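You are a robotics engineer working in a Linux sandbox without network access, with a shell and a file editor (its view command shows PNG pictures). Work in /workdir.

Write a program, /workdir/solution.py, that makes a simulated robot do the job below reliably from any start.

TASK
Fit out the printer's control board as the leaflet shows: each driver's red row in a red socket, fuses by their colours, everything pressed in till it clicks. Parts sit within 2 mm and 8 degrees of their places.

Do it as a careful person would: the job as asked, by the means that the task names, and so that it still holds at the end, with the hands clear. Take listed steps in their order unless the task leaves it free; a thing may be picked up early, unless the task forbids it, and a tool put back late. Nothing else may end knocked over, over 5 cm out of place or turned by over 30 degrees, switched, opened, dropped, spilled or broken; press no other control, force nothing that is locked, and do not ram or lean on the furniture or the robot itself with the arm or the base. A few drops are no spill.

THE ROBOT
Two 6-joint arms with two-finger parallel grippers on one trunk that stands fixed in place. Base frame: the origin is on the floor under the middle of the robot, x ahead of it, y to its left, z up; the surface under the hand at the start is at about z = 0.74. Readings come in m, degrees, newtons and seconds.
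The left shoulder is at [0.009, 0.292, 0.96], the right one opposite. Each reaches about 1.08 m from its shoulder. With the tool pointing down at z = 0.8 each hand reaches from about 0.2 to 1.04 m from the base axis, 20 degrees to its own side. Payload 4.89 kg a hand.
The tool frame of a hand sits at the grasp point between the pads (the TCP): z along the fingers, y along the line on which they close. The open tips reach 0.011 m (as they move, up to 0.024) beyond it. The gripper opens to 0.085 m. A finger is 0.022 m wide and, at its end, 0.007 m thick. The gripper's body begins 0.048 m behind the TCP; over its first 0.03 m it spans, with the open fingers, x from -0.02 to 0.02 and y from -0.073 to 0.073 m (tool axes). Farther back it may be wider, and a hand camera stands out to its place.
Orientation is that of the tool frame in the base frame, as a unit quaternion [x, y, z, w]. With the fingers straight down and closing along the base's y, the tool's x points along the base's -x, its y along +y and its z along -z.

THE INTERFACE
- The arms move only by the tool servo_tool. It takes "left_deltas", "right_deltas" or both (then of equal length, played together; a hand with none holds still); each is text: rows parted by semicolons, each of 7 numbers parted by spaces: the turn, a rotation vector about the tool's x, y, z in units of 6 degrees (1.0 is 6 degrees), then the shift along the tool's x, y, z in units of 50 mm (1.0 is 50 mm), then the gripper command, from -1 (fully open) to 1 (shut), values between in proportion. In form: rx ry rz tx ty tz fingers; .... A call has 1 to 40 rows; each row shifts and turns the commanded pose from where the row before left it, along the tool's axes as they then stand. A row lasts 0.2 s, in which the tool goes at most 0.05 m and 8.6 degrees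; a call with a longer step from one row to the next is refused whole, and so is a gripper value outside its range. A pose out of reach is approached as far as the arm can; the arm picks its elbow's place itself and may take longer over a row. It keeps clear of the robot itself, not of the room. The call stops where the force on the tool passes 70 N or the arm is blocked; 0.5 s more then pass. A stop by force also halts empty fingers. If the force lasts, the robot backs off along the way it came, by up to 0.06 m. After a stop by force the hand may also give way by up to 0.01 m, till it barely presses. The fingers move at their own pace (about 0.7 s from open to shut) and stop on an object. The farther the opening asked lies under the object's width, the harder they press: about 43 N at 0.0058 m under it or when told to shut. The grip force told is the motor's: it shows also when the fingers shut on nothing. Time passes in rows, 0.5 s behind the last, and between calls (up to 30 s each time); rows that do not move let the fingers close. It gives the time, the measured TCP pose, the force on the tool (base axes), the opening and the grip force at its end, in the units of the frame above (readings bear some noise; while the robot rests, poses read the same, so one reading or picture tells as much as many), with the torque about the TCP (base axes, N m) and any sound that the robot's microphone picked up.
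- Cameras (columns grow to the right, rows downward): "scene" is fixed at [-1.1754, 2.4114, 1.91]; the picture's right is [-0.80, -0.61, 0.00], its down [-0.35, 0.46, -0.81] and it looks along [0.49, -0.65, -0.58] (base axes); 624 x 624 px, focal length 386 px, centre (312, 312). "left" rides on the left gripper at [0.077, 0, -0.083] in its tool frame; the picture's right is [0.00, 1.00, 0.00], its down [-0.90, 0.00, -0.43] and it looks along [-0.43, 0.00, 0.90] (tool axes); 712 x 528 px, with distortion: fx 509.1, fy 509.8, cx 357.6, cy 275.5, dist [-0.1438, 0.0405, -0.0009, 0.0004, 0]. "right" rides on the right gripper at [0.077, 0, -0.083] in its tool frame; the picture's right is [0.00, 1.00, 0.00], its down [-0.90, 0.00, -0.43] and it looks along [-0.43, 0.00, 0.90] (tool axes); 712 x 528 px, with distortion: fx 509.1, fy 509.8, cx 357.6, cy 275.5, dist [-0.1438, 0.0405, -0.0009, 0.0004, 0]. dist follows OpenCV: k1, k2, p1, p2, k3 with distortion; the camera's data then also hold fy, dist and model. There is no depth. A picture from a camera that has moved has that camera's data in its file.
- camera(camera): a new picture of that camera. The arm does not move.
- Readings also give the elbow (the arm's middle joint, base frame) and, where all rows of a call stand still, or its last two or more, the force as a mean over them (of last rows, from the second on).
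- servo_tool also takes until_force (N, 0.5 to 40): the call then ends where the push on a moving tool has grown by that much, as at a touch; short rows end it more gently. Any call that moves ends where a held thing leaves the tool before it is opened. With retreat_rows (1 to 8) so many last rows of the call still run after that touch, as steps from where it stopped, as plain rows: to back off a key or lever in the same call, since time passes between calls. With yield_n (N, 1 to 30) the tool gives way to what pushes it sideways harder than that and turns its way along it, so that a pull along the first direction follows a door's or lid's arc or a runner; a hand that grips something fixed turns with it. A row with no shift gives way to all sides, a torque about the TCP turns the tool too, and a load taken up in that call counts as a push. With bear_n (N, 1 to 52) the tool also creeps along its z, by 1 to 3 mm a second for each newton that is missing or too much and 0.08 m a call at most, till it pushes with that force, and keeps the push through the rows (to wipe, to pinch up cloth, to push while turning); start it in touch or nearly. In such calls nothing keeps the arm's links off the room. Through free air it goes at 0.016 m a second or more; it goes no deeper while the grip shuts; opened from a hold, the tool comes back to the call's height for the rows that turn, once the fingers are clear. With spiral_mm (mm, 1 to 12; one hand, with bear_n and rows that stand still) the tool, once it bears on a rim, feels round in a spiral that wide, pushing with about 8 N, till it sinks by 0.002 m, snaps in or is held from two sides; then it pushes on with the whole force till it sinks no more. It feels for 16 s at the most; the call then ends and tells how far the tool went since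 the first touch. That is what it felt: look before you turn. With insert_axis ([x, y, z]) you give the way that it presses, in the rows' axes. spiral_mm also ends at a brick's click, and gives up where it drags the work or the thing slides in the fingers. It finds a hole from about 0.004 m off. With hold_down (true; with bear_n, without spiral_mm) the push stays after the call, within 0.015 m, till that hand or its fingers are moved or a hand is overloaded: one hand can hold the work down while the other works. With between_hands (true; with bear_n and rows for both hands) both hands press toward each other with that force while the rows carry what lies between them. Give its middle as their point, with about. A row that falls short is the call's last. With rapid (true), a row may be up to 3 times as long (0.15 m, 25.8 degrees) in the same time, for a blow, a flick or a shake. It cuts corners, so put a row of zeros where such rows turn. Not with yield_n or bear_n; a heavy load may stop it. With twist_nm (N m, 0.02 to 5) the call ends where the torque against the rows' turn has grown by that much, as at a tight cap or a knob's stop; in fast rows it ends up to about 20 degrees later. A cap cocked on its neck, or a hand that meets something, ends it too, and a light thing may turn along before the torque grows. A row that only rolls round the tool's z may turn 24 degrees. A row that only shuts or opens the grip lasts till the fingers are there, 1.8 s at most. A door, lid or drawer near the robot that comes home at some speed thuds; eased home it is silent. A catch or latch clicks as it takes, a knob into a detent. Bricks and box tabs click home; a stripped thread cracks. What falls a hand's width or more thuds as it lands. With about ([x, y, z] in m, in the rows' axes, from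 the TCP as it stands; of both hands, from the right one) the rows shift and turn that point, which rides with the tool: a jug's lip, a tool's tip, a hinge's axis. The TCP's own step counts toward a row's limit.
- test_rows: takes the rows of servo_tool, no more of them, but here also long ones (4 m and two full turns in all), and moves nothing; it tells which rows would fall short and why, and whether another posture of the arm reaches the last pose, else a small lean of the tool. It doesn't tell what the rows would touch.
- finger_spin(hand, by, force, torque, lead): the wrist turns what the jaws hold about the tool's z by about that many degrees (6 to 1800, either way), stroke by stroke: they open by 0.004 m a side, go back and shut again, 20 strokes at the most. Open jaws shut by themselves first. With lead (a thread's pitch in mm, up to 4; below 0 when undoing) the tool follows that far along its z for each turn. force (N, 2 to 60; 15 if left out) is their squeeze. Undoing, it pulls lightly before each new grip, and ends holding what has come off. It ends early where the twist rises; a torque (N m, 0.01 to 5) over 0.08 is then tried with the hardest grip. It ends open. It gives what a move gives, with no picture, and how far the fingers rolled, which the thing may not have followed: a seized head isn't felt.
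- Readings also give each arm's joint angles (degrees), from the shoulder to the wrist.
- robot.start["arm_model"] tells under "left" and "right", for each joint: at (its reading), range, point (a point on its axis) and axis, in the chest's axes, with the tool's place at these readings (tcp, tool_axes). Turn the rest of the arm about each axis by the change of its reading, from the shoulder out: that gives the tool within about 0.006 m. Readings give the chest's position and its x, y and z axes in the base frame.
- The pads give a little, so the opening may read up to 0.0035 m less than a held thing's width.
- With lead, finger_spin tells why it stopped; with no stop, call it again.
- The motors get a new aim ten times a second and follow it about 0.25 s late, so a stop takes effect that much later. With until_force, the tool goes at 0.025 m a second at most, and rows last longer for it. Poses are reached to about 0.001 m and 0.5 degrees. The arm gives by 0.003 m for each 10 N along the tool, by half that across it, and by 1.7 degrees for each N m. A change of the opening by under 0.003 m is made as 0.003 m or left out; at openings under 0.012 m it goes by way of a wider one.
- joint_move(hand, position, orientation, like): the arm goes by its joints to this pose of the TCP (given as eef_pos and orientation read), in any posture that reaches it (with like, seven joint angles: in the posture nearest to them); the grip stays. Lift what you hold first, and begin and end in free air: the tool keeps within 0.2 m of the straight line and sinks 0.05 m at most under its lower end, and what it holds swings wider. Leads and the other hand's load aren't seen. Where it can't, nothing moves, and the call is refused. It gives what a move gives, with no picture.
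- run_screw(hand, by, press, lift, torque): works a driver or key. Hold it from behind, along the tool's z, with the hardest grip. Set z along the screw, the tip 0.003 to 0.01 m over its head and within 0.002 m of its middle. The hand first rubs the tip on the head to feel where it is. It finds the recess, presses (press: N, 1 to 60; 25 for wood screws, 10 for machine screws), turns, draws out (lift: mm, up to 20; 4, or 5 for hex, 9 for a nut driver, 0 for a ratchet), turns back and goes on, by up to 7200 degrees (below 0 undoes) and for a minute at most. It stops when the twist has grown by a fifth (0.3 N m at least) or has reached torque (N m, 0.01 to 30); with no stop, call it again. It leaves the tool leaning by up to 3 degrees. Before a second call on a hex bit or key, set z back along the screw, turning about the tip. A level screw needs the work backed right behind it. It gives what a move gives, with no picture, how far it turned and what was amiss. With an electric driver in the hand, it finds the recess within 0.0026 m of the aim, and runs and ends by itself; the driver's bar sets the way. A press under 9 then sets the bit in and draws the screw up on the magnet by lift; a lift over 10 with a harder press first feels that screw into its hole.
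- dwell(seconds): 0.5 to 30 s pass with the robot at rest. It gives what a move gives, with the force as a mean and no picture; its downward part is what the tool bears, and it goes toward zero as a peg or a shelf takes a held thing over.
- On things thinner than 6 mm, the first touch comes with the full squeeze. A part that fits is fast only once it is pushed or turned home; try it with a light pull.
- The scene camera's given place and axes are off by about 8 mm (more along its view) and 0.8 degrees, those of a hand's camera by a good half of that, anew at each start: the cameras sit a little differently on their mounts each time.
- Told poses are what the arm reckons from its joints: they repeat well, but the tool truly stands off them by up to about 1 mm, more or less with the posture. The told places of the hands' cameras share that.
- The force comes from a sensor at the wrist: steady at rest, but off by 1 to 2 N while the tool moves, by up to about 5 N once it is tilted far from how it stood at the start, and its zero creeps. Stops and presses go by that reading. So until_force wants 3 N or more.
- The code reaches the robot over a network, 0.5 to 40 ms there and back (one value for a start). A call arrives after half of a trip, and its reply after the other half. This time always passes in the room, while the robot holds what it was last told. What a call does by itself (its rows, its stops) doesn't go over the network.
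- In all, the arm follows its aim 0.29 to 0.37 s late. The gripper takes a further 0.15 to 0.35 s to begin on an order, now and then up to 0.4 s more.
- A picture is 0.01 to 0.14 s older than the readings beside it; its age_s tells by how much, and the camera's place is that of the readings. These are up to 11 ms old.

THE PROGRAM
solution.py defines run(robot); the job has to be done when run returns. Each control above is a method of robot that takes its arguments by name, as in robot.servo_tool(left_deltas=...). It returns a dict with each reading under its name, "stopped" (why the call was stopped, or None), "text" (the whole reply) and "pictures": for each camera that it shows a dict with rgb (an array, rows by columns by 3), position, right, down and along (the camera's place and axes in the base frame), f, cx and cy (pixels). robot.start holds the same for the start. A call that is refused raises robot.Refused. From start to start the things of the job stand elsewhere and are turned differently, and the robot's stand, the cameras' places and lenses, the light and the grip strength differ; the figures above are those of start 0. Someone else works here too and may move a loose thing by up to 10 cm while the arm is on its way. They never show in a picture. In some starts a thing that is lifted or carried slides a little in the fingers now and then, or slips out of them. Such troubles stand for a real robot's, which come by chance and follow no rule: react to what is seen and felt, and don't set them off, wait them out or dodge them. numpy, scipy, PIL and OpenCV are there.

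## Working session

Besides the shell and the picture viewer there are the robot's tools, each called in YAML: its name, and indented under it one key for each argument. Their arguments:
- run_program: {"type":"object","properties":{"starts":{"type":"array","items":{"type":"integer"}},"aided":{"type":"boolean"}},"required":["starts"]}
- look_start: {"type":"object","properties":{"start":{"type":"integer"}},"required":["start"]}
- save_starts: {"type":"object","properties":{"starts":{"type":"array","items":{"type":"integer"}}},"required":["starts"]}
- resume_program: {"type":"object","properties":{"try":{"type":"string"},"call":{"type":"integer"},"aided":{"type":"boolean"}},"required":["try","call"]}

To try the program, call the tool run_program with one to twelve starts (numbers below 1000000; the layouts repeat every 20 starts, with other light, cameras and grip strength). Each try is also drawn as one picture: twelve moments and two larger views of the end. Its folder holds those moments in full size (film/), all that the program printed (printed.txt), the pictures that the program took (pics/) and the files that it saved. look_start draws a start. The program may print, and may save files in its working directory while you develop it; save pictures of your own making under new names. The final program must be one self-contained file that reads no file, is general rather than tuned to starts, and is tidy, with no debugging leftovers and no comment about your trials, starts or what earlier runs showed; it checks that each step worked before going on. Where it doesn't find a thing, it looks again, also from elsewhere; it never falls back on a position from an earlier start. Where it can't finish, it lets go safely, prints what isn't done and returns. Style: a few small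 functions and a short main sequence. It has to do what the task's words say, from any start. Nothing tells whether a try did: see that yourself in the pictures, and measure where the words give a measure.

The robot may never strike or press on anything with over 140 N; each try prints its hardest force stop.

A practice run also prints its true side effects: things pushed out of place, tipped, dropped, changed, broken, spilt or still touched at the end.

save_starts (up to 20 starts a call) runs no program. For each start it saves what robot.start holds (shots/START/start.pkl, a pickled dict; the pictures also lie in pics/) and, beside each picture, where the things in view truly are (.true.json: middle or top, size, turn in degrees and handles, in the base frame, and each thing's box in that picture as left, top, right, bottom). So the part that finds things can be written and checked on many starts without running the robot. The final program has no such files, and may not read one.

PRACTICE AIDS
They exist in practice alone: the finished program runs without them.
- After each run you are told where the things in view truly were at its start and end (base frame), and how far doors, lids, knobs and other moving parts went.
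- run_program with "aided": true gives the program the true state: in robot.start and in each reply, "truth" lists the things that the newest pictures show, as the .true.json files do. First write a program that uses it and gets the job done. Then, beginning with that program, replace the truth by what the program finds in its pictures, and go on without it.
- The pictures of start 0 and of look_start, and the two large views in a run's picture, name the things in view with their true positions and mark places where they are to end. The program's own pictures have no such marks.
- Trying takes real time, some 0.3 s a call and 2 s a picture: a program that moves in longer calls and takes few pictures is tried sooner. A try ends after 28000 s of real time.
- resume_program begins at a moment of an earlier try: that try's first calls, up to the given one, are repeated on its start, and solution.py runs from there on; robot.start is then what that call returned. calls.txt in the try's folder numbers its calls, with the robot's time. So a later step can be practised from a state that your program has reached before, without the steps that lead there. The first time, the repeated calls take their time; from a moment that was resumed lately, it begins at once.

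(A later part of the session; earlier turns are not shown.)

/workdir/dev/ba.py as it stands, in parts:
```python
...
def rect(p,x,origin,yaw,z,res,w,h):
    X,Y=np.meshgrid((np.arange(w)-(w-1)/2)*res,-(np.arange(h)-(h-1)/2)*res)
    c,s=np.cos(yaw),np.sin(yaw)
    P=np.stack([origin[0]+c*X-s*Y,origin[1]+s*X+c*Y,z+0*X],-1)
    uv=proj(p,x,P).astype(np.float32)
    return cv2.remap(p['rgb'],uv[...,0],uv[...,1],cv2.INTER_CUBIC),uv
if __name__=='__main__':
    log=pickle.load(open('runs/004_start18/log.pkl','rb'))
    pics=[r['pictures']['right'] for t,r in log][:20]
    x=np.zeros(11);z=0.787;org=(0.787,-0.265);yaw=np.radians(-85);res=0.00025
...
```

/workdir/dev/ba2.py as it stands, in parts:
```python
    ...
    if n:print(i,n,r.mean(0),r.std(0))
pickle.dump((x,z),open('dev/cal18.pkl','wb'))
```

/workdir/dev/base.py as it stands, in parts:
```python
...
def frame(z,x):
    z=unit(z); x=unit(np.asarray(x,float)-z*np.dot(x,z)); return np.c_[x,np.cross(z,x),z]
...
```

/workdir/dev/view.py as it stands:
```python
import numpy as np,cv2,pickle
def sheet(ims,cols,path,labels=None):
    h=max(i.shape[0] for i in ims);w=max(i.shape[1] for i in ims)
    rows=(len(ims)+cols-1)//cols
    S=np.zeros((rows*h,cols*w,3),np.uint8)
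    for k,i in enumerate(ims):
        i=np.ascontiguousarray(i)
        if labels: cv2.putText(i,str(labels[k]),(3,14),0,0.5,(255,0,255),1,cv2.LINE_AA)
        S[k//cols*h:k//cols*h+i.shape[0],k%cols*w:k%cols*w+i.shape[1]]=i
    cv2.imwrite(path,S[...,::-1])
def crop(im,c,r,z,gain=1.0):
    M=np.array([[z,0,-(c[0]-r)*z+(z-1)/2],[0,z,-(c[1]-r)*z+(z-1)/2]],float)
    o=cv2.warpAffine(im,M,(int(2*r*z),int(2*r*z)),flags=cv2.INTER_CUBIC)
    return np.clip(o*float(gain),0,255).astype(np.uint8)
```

```bash
cd /workdir; cat > dev/m1.py <<'E'
import sys;sys.path.insert(0,'dev')
from ba import *
log=pickle.load(open('runs/004_start18/log.pkl','rb'))
pics=[r['pictures']['right'] for t,r in log][:20]
x,z=pickle.load(open('dev/cal18.pkl','rb'))
org=np.array((0.787,-0.265));yaw=np.radians(-85);res=0.000125
def grid(im,res,step=0.01):
    im=np.ascontiguousarray(im);h,w=im.shape[:2]
    for k in range(-12,13):
        u=int(round(k*step/res+(w-1)/2));v=int(round(-k*step/res+(h-1)/2))
        if 0<=u<w: im[::8,u]=(0,255,255);cv2.putText(im,str(k*10),(u+2,12),0,0.4,(0,255,255))
        if 0<=v<h: im[v,::8]=(0,255,255);cv2.putText(im,str(k*10),(2,v-2),0,0.4,(0,255,255))
    return im
if __name__=='__main__':
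    V=[0,1,2,5,6,7,8,10,11,12,13,14,15]
    from scipy.ndimage import uniform_filter
    spots={'red':(-6.5,26),'fuse':(-48,-23),'relay':(12,-24),'plug':(42,-31),'plugback':(42,-22),'post':(-80,26),'post2':(80,26)}
    for n,(X,Y) in spots.items():
        c,s=np.cos(yaw),np.sin(yaw);o=org+np.array([c*X-s*Y,s*X+c*Y])/1000
        sc=[]
        hs=np.arange(0,0.045,0.0005)
        for h in hs:
            S=np.array([rect(pics[i],x,o,yaw,z+h,0.0002,60,60)[0] for i in V]).astype(np.float32)
            S=np.log(S.mean(-1)+10);gy,gx=np.gradient(S,axis=(1,2));g=np.hypot(gx.mean(0),gy.mean(0))
            sc.append((g**2).mean())
        o=np.argsort(sc)[::-1][:4];print(n,hs[o]*1e3)
    ims=[grid(np.clip(np.median([rect(pics[i],x,org,yaw,z+h,res,1640,920)[0] for i in V],0)*1.6,0,255).astype(np.uint8),res) for h in (0.0,0.009)]
    sheet(ims,1,'v/a.png')
E
python3 dev/m1.py
```

```text
red [8.5 8.  9.  7.5]
fuse [8.5 9.  8.  7.5]
relay [7.5 8.  9.  8.5]
plug [ 9.   9.5  8.5 10. ]
plugback [15.  14.5 15.5 14. ]
post [37.  39.  39.5 38.5]
post2 [7.  6.5 6.  5.5]
```

View /workdir/v/a.png

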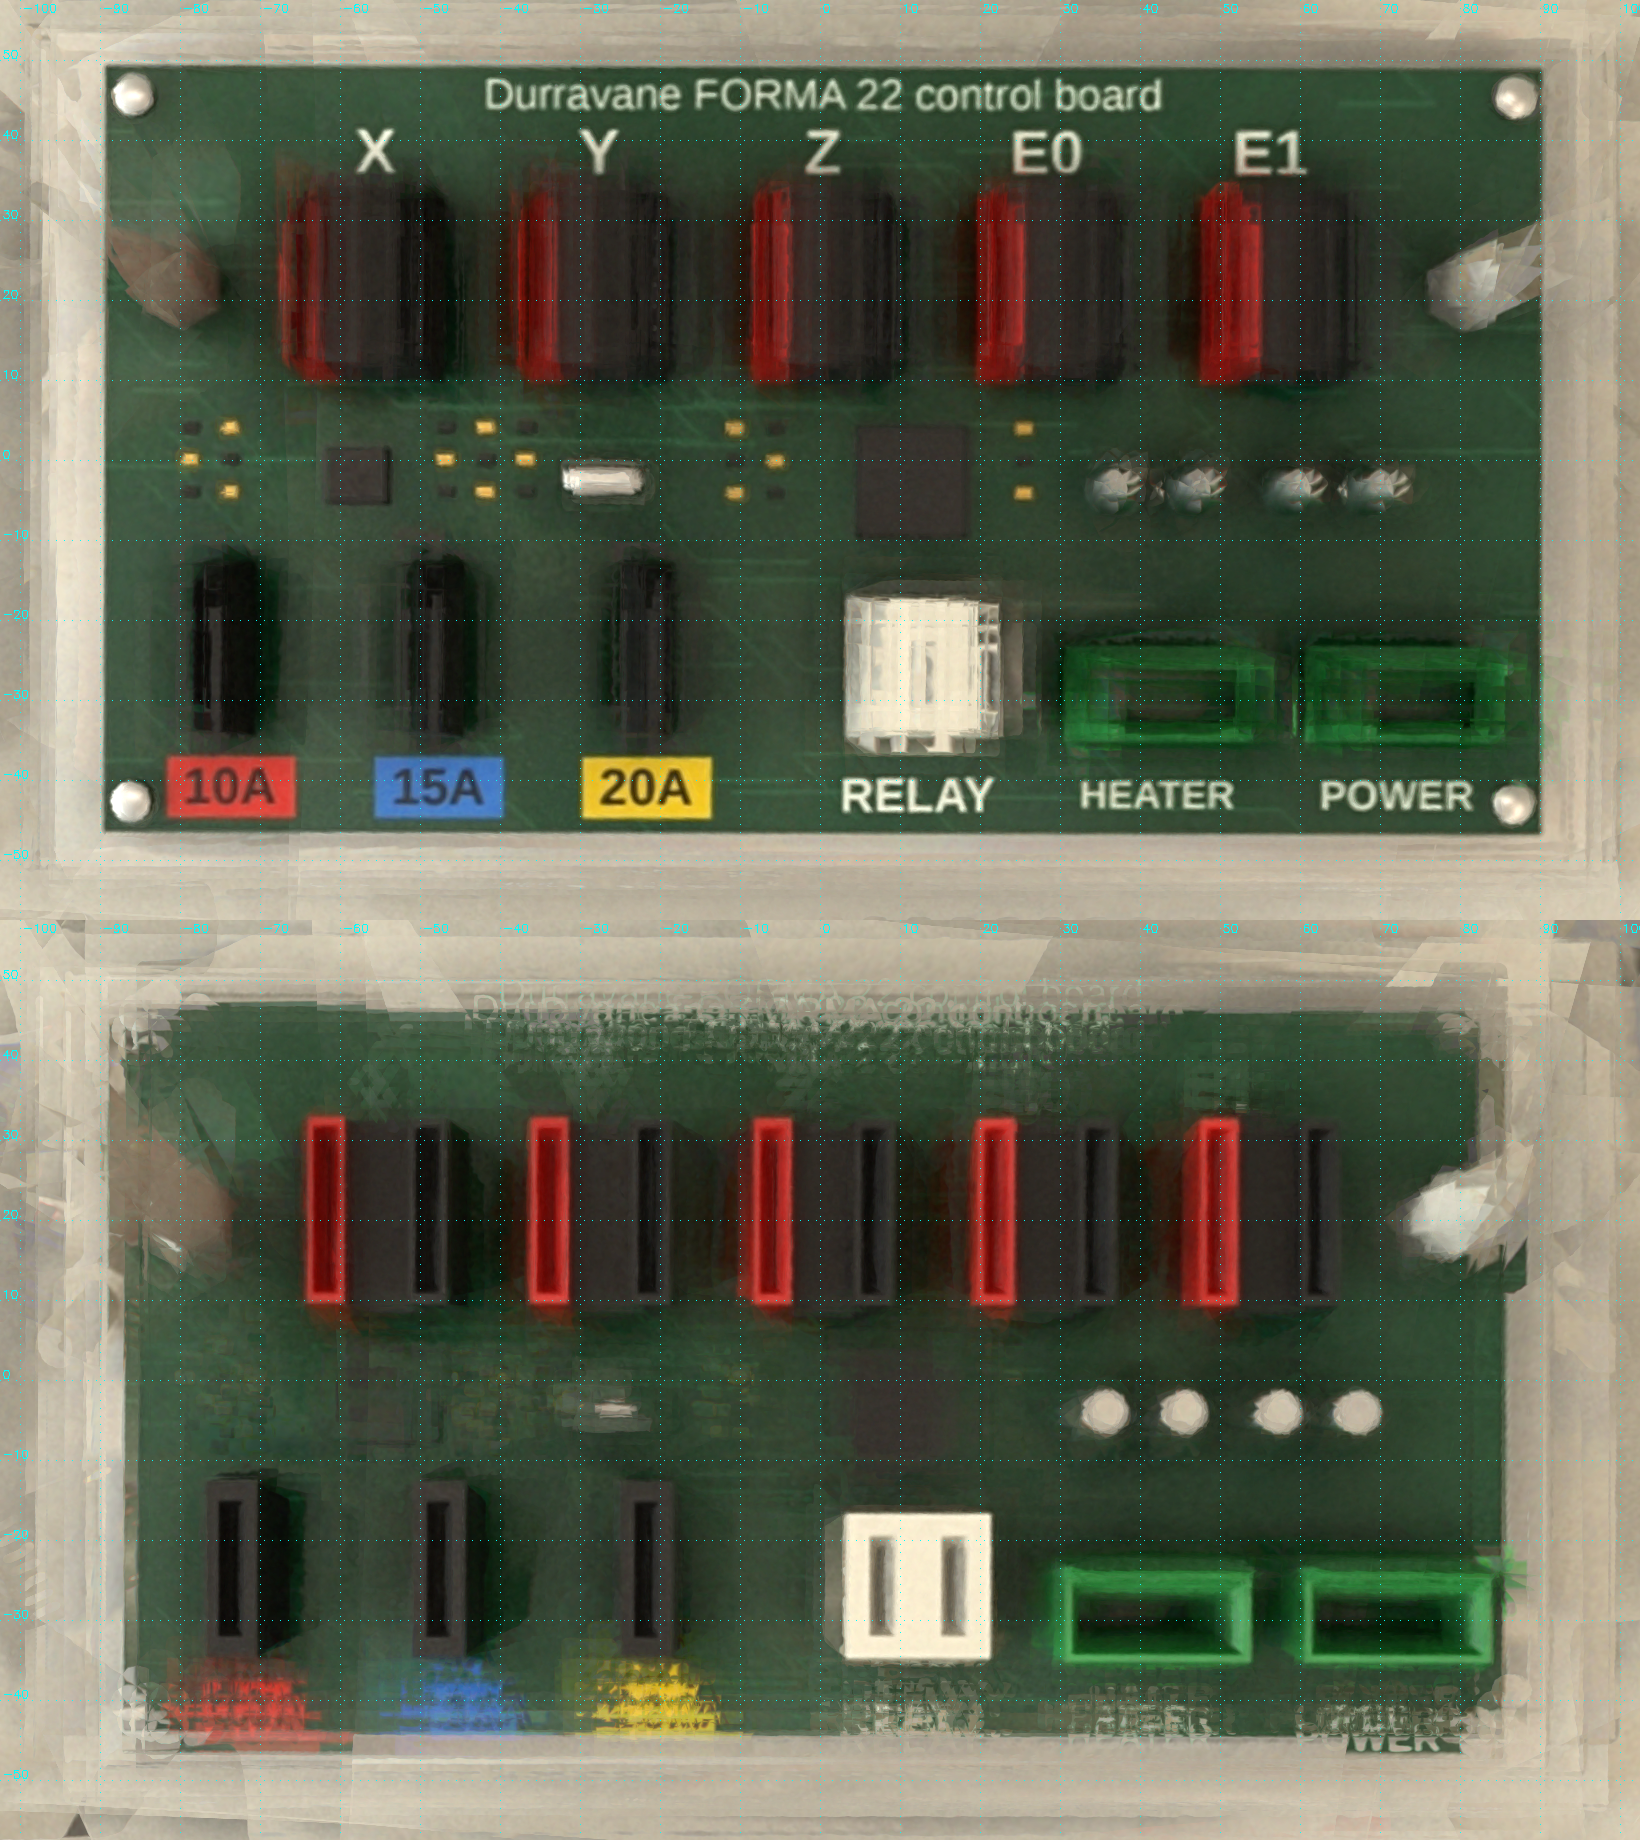

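```bash
cd /workdir; python3 - <<'E'
import json,pickle,numpy as np
S={'X':(-56,20),'E1':(56,20),'red':(-74,-25),'yel':(-22,-25),'relay':(12,-27),'heat':(42,-30.5),'pow':(72,-30.5),'p1':(-80,20),'p2':(80,20)}
B={'R':np.array([0.06,-0.42]),'L':np.array([0.06,0.42])}
for s in range(20):
    seen={}
    for c in ['scene','left','right']:
        for t in json.load(open(f'shots/{s}/pics/000_{c}.true.json'))['things']:
            seen[(t['name'],tuple(t['centre']))]=t
    cu=[t for t in seen.values() if t['name']=='control unit'][0]
    a=np.radians(cu['yaw']);R=np.array([[np.cos(a),-np.sin(a)],[np.sin(a),np.cos(a)]]);o=np.array(cu['centre'][:2])
    m=min(B,key=lambda k:np.linalg.norm(o-B[k]))
    print(s,m,cu['yaw'],' '.join(f"{n}:{np.linalg.norm(o+R@v/1000-B[m])*1000:.0f}" for n,v in S.items()))
    other='L' if m=='R' else 'R'
    print('      far parts:',[(t['name'][:9],round(np.linalg.norm(t['centre'][:2]-B[m])*1000),round(np.linalg.norm(t['centre'][:2]-B[other])*1000)) for t in seen.values() if any(k in t['name'] for k in('driver','fuse','relay','plug','fan')) and np.linalg.norm(t['centre'][:2]-B[m])>0.9])
E
```

```text
0 R -94.0 X:890 E1:852 red:857 yel:835 relay:821 heat:808 pow:799 p1:900 p2:845
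      far parts: [('stepper d', 980, 951)]
1 R 96.0 X:851 E1:871 red:894 yel:900 relay:908 heat:917 pow:924 p1:849 p2:878
      far parts: [('stepper d', 935, 956), ('stepper d', 992, 970), ('stepper d', 987, 1021)]
2 R -90.0 X:821 E1:799 red:783 yel:769 relay:760 heat:751 pow:747 p1:828 p2:796
      far parts: [('stepper d', 907, 1016)]
3 R -81.0 X:850 E1:832 red:811 yel:799 relay:791 heat:783 pow:780 p1:856 p2:830
      far parts: [('stepper d', 968, 957)]
4 R -105.0 X:866 E1:808 red:839 yel:809 relay:789 heat:771 pow:756 p1:879 p2:798
      far parts: [('stepper d', 930, 963), ('stepper d', 909, 894)]
5 L 96.0 X:611 E1:618 red:657 yel:656 relay:660 heat:666 pow:670 p1:613 p2:622
      far parts: []
6 R -90.0 X:853 E1:818 red:818 yel:798 relay:785 heat:773 pow:765 p1:862 p2:812
      far parts: [('stepper d', 945, 984), ('stepper d', 930, 904)]
7 R 76.0 X:783 E1:843 red:815 yel:839 relay:858 heat:876 pow:893 p1:772 p2:857
      far parts: [('stepper d', 905, 852), ('stepper d', 983, 980)]
8 R -90.0 X:866 E1:831 red:831 yel:812 relay:798 heat:786 pow:779 p1:875 p2:826
      far parts: [('stepper d', 944, 931), ('stepper d', 991, 992)]
9 R 88.0 X:819 E1:860 red:857 yel:872 relay:886 heat:900 pow:912 p1:812 p2:870
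      far parts: [('stepper d', 1015, 957), ('stepper d', 951, 926)]
10 R 7.0 X:743 E1:854 red:720 yel:771 relay:805 heat:835 pow:865 p1:719 p2:877
      far parts: [('stepper d', 915, 956), ('stepper d', 927, 928)]
11 R -94.0 X:858 E1:820 red:825 yel:803 relay:789 heat:776 pow:767 p1:868 p2:813
      far parts: [('stepper d', 939, 902), ('stepper d', 902, 921)]
12 R 175.0 X:886 E1:781 red:919 yel:870 relay:840 heat:814 pow:786 p1:909 p2:759
      far parts: [('stepper d', 1022, 984)]
13 R -96.0 X:852 E1:810 red:820 yel:797 relay:781 heat:767 pow:757 p1:863 p2:803
      far parts: [('stepper d', 988, 1034), ('stepper d', 936, 985)]
14 L -42.0 X:656 E1:721 red:608 yel:638 relay:657 heat:673 pow:693 p1:644 p2:736
      far parts: []
15 R -111.0 X:842 E1:781 red:817 yel:785 relay:764 heat:744 pow:729 p1:856 p2:769
      far parts: [('stepper d', 974, 1020), ('terminal ', 924, 1128)]
16 R -167.0 X:842 E1:730 red:859 yel:807 relay:773 heat:743 pow:713 p1:866 p2:706
      far parts: [('red fuse', 924, 1312)]
17 R -98.0 X:849 E1:795 red:821 yel:793 relay:774 heat:756 pow:742 p1:862 p2:785
      far parts: [('stepper d', 986, 908), ('stepper d', 936, 972), ('terminal ', 913, 1261)]
18 R -85.0 X:772 E1:759 red:732 yel:722 relay:715 heat:709 pow:707 p1:777 p2:758
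      far parts: []
19 R -86.0 X:811 E1:795 red:771 yel:760 relay:753 heat:746 pow:744 p1:816 p2:794
      far parts: [('stepper d', 939, 1013)]
```

look_start:
  start: 5

```text
time_s: 0.0
left_eef_pos: [0.5211, 0.5381, 1.0748]
left_orientation: [-0.001, 1.0, 0.0, 0.0]
left_force: [0.0, 0.0, 0.0]
left_wrist_torque: [0.0, 0.0, 0.0]
left_finger_gap: 0.0853
left_finger_force: 0.1
left_joint angles: [-30.7, -4.0, 0.0, 103.9, 99.9, 90.0, -30.6]
left_elbow: [0.0381, 0.3991, 1.384]
right_eef_pos: [0.5592, 0.0425, 1.0761]
right_orientation: [0.001, 1.0, 0.0, 0.0]
right_force: [0.0, 0.0, 0.0]
right_wrist_torque: [0.0, 0.0, 0.0]
right_finger_gap: 0.0853
right_finger_force: 0.1
right_joint angles: [31.5, 24.5, 0.0, 69.7, 94.2, 90.0, 31.5]
right_elbow: [0.2069, -0.322, 1.3469]
chest position: [0.0002, 0.0, 0.9601]
chest axes: [[1.0, -0.0002, 0.0], [0.0002, 1.0, 0.0], [0.0, 0.0, 1.0]]
pictures: runs/005_start5/pics/000_scene.png, runs/005_start5/pics/000_right.png, runs/005_start5/pics/000_left.png
```

```bash
cd /workdir; python3 - <<'E'
import sys;sys.path.insert(0,'dev')
from ba import *
ims=[]
for s in range(20):
    st=pickle.load(open(f'shots/{s}/start.pkl','rb'))
    acc=None
    for c in ['left','right']:
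        p=st['pictures'][c]
        yaw=np.radians(-90+(45 if s in(5,14) else 0)); o=(0.8,-0.15) if s not in (5,14) else (0.67,0.46)
        im,uv=rect(p,np.zeros(6),o,yaw,0.745,0.0025,400,240)
        w=np.exp(-((uv[...,0]-357)/200)**2)*(uv[...,0]>0)*(uv[...,0]<711)*(uv[...,1]>0)*(uv[...,1]<527)
        w*=np.where((uv[...,1]>370)&(abs(uv[...,0]-357)>150),0.01,1)
        if acc is None: acc,W=im,w
        else: acc=np.where((w>W)[...,None],im,acc)
    ims.append(acc)
sheet(ims,4,'v/a.png',list(range(20)))
E
```

```text
(no output)
```

View /workdir/v/a.png

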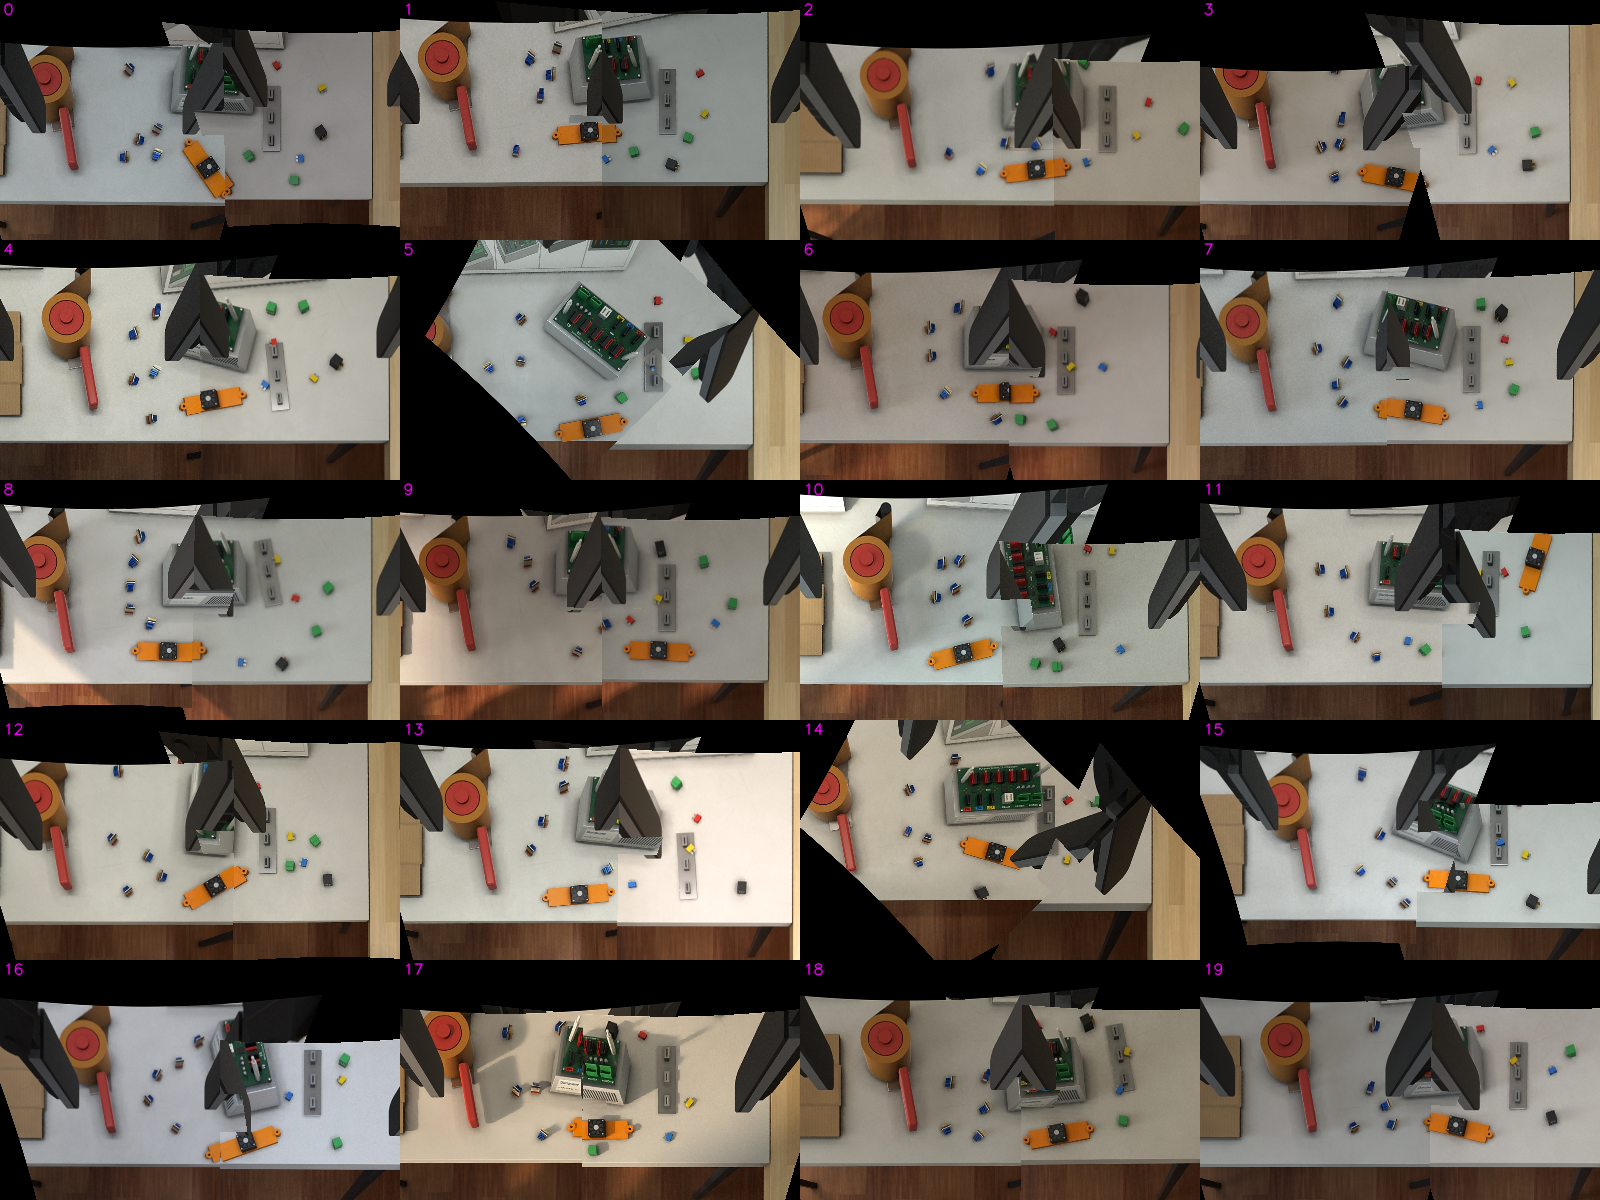

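```bash
cd /workdir; mkdir -p src
cat > src/kin.py <<'E'
import numpy as np
from scipy.spatial.transform import Rotation
UP=np.array([0,0,1.])
def unit(v): return np.asarray(v,float)/np.linalg.norm(v)
class Kin:
    def __init__(s,start,side):
        m=start['arm_model'][side];P=np.array(m['point']);A=np.array(m['axis'])
        s.base=P[0]+start['chest position'];n=A[1]
        flat=lambda v:np.linalg.norm(v-n*(v@n))
        s.upper,s.fore=flat(P[3]-P[1]),flat(P[4]-P[3])
        s.offset=(P[5]-P[0])@n;s.link=flat(np.array(m['tcp'])-P[5]-np.array(m['tool_axes'])[2]*((np.array(m['tcp'])-P[5])@np.array(m['tool_axes'])[2]))
        s.hand=(np.array(m['tcp'])-P[5])@np.array(m['tool_axes'])[2]
    def ik(s,p,R):
        z=R[:,2];w=p-s.hand*z-s.base
        h=np.arctan2(w[1],w[0])-np.arcsin(s.offset/np.hypot(w[0],w[1]))
        e=np.array([np.cos(h),np.sin(h),0]);n=np.cross(UP,e);a=unit(np.cross(z,n))
        w1=w-s.link*a;r,v=w1@e,w1[2]
        c=(r*r+v*v-s.upper**2-s.fore**2)/(2*s.upper*s.fore)
        j4=np.arccos(np.clip(c,-1,1));j2=np.arctan2(r,v)-np.arctan2(s.fore*np.sin(j4),s.upper+s.fore*np.cos(j4))
        return np.degrees([h,j2,j4,j2+j4+np.arctan2(a[2],a@e),np.arccos(z@n),np.arctan2(-a@R[:,1],-a@R[:,0])]),np.hypot(r,v)
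E
python3 - <<'E'
import sys,pickle;sys.path.insert(0,'src');sys.path.insert(0,'dev')
from kin import *
from base import frame
np.set_printoptions(precision=1,suppress=True,linewidth=150)
log=pickle.load(open('runs/004_start18/log.pkl','rb'));st=pickle.load(open('shots/18/start.pkl','rb'))
for side in ('right','left'):
    K=Kin(st,side);print(vars(K))
    for i in (0,2,17):
        r=log[i][1];print(K.ik(np.array(r[side+'_eef_pos']),Rotation.from_quat(r[side+'_orientation']).as_matrix()),r[side+'_joint angles'])
K=Kin(st,'right')
for y in (-0.55,-0.4,-0.25,-0.1,0.05):
  for az in (-30,0,30):
    d=np.array([np.cos(np.radians(az)),np.sin(np.radians(az)),0]);ph=np.radians(78)
    R=frame(d*np.sin(ph)-UP*np.cos(ph),-UP)
    print(y,az,K.ik(np.array([0.65,y,0.755]),R)[0])
K=Kin(st,'left');Q=Rotation.from_euler('z',45,degrees=True).as_matrix()
for y in (-0.5,-0.4,-0.25,-0.1,0.05):
  for az in (-40,-20,0,20):
    d=Q@np.array([np.cos(np.radians(az)),np.sin(np.radians(az)),0]);ph=np.radians(78)
    R=frame(d*np.sin(ph)-UP*np.cos(ph),-UP)
    print('L',y,az,K.ik(Q@np.array([0.65,y,0.755]),R)[0])
E
```

```text
{'base': array([ 0.1, -0.4,  1. ]), 'upper': np.float64(0.42504176685408435), 'fore': np.float64(0.39201572830745357), 'offset': np.float64(0.13404953), 'link': np.float64(0.10001937813426458), 'hand': np.float64(0.2419881)}Traceback (most recent call last):
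  File "<stdin>", line 9, in <module>
KeyError: 'right_eef_pos'
```

```bash
cd /workdir; python3 - <<'E'
import sys,pickle;sys.path.insert(0,'src');sys.path.insert(0,'dev')
from kin import *
from base import frame
np.set_printoptions(precision=1,suppress=True,linewidth=150)
log=pickle.load(open('runs/004_start18/log.pkl','rb'));st=pickle.load(open('shots/18/start.pkl','rb'))
print(log[0][1].keys(),log[0][1]['text'])
for side in ('right','left'):
    K=Kin(st,side);r=st
    print(K.ik(np.array(r[side+'_eef_pos']),Rotation.from_quat(r[side+'_orientation']).as_matrix()),r[side+'_joint angles'])
K=Kin(st,'right')
print(K.ik(np.array([0.8787, -0.1701, 1.0078]),Rotation.from_quat([0.001, 0.946, -0.001, 0.326]).as_matrix()),[9.7, 38.3, 0.0, 75.1, 150.9, 96.2, 7.8])
for y in (-0.55,-0.4,-0.25,-0.1,0.05):
  for az in (-30,0,30):
    d=np.array([np.cos(np.radians(az)),np.sin(np.radians(az)),0]);ph=np.radians(78)
    R=frame(d*np.sin(ph)-UP*np.cos(ph),-UP)
    print(y,az,K.ik(np.array([0.65,y,0.755]),R)[0])
K=Kin(st,'left');Q=Rotation.from_euler('z',45,degrees=True).as_matrix()
for y in (-0.5,-0.4,-0.25,-0.1,0.05):
  for az in (-40,-20,0,20):
    d=Q@np.array([np.cos(np.radians(az)),np.sin(np.radians(az)),0]);ph=np.radians(78)
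    R=frame(d*np.sin(ph)-UP*np.cos(ph),-UP)
    print('L',y,az,K.ik(Q@np.array([0.65,y,0.755]),R)[0])
E
```

```text
dict_keys(['stopped', 'text', 'taken', 'pictures']) taken
(array([-28.5,  -9.3, 106.6,  97.3,  89.9,  28.4]), np.float64(0.4892513885148187)) [-28.5, -9.3, 0.0, 106.5, 97.3, 90.0, -28.5]
(array([-22.4,  14.5,  85.8, 100.2,  90.1,  22.4]), np.float64(0.5989424442583932)) [22.4, 14.5, 0.0, 85.8, 100.2, 89.9, 22.4]
(array([  9.7,  38.3,  75.2, 151.1,  96.1,  -7.8]), np.float64(0.6478256502364275)) [9.7, 38.3, 0.0, 75.1, 150.9, 96.2, 7.8]
-0.55 -30 [-22.1  71.6 117.7 267.2  97.7  -1.7]
-0.55 0 [-41.   71.8 119.9 265.9  50.   10.3]
-0.55 30 [-49.8  66.1 117.9 223.7  15.7  49.2]
-0.4 -30 [  0.7  71.  114.7 261.9 119.9  -7. ]
-0.4 0 [-19.   72.7 122.1 272.1  71.4   4.1]
-0.4 30 [-34.   70.6 119.7 254.5  28.4  23.1]
-0.25 -30 [ 20.7  70.6 105.1 247.2 139.2 -14.2]
-0.25 0 [  5.7  71.4 116.7 266.   95.6  -1.2]
-0.25 30 [-12.5  71.4 118.3 263.6  48.6  10.8]
-0.1 -30 [ 35.4  72.2  90.4 225.4 152.8 -24.5]
-0.1 0 [ 25.8  71.  104.2 251.9 115.2  -5.8]
-0.1 30 [  9.7  70.8 110.7 258.7  70.2   4.4]
0.05 -30 [ 45.8  76.4  70.9 196.4 161.5 -39.4]
0.05 0 [ 39.9  74.1  85.4 234.1 128.9  -9.9]
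0.05 30 [ 27.5  72.   96.4 246.4  87.6   0.5]
L -0.5 -40 [-20.3  76.   79.  231.7  65.3   5.6]
L -0.5 -20 [-26.2  79.5  67.1 217.8  40.4  14.5]
L -0.5 0 [-29.2  82.3  55.5 189.8  19.7  36.4]
L -0.5 20 [-29.8  76.   48.3 102.8  12.9 112. ]
L -0.4 -40 [-15.6  71.8  97.1 246.2  69.9   4.5]
L -0.4 -20 [-22.9  73.5  87.6 233.5  43.5  13. ]
L -0.4 0 [-26.8  74.8  78.1 208.6  21.7  32.3]
L -0.4 20 [-27.7  65.8  75.9 128.9  12.3 103. ]
L -0.25 -40 [ -3.9  71.9 119.1 268.8  81.3   1.9]
L -0.25 -20 [-15.2  70.7 111.7 256.9  50.9  10. ]
L -0.25 0 [-21.4  69.9 103.4 235.3  26.3  25.5]
L -0.25 20 [-23.4  60.6 103.5 171.8  12.1  82.1]
L -0.1 -40 [ 21.5  82.6 135.8 296.  106.1  -3.5]
L -0.1 -20 [  0.7  77.1 130.7 284.7  66.2   5.4]
L -0.1 0 [-11.5  72.2 123.2 264.4  35.3  17.4]
L -0.1 20 [-16.   65.6 120.8 222.8  15.   52.7]
L 0.05 -40 [  96.9 -223.9  159.1  -73.5  167.9  -98.9]
L 0.05 -20 [ 52.5 104.4 143.7 324.6 116.9  -6.2]
L 0.05 0 [ 12.9  86.6 138.4 301.   58.7   7.4]
L 0.05 20 [ -1.2  76.7 132.8 271.8  26.5  25.2]
```

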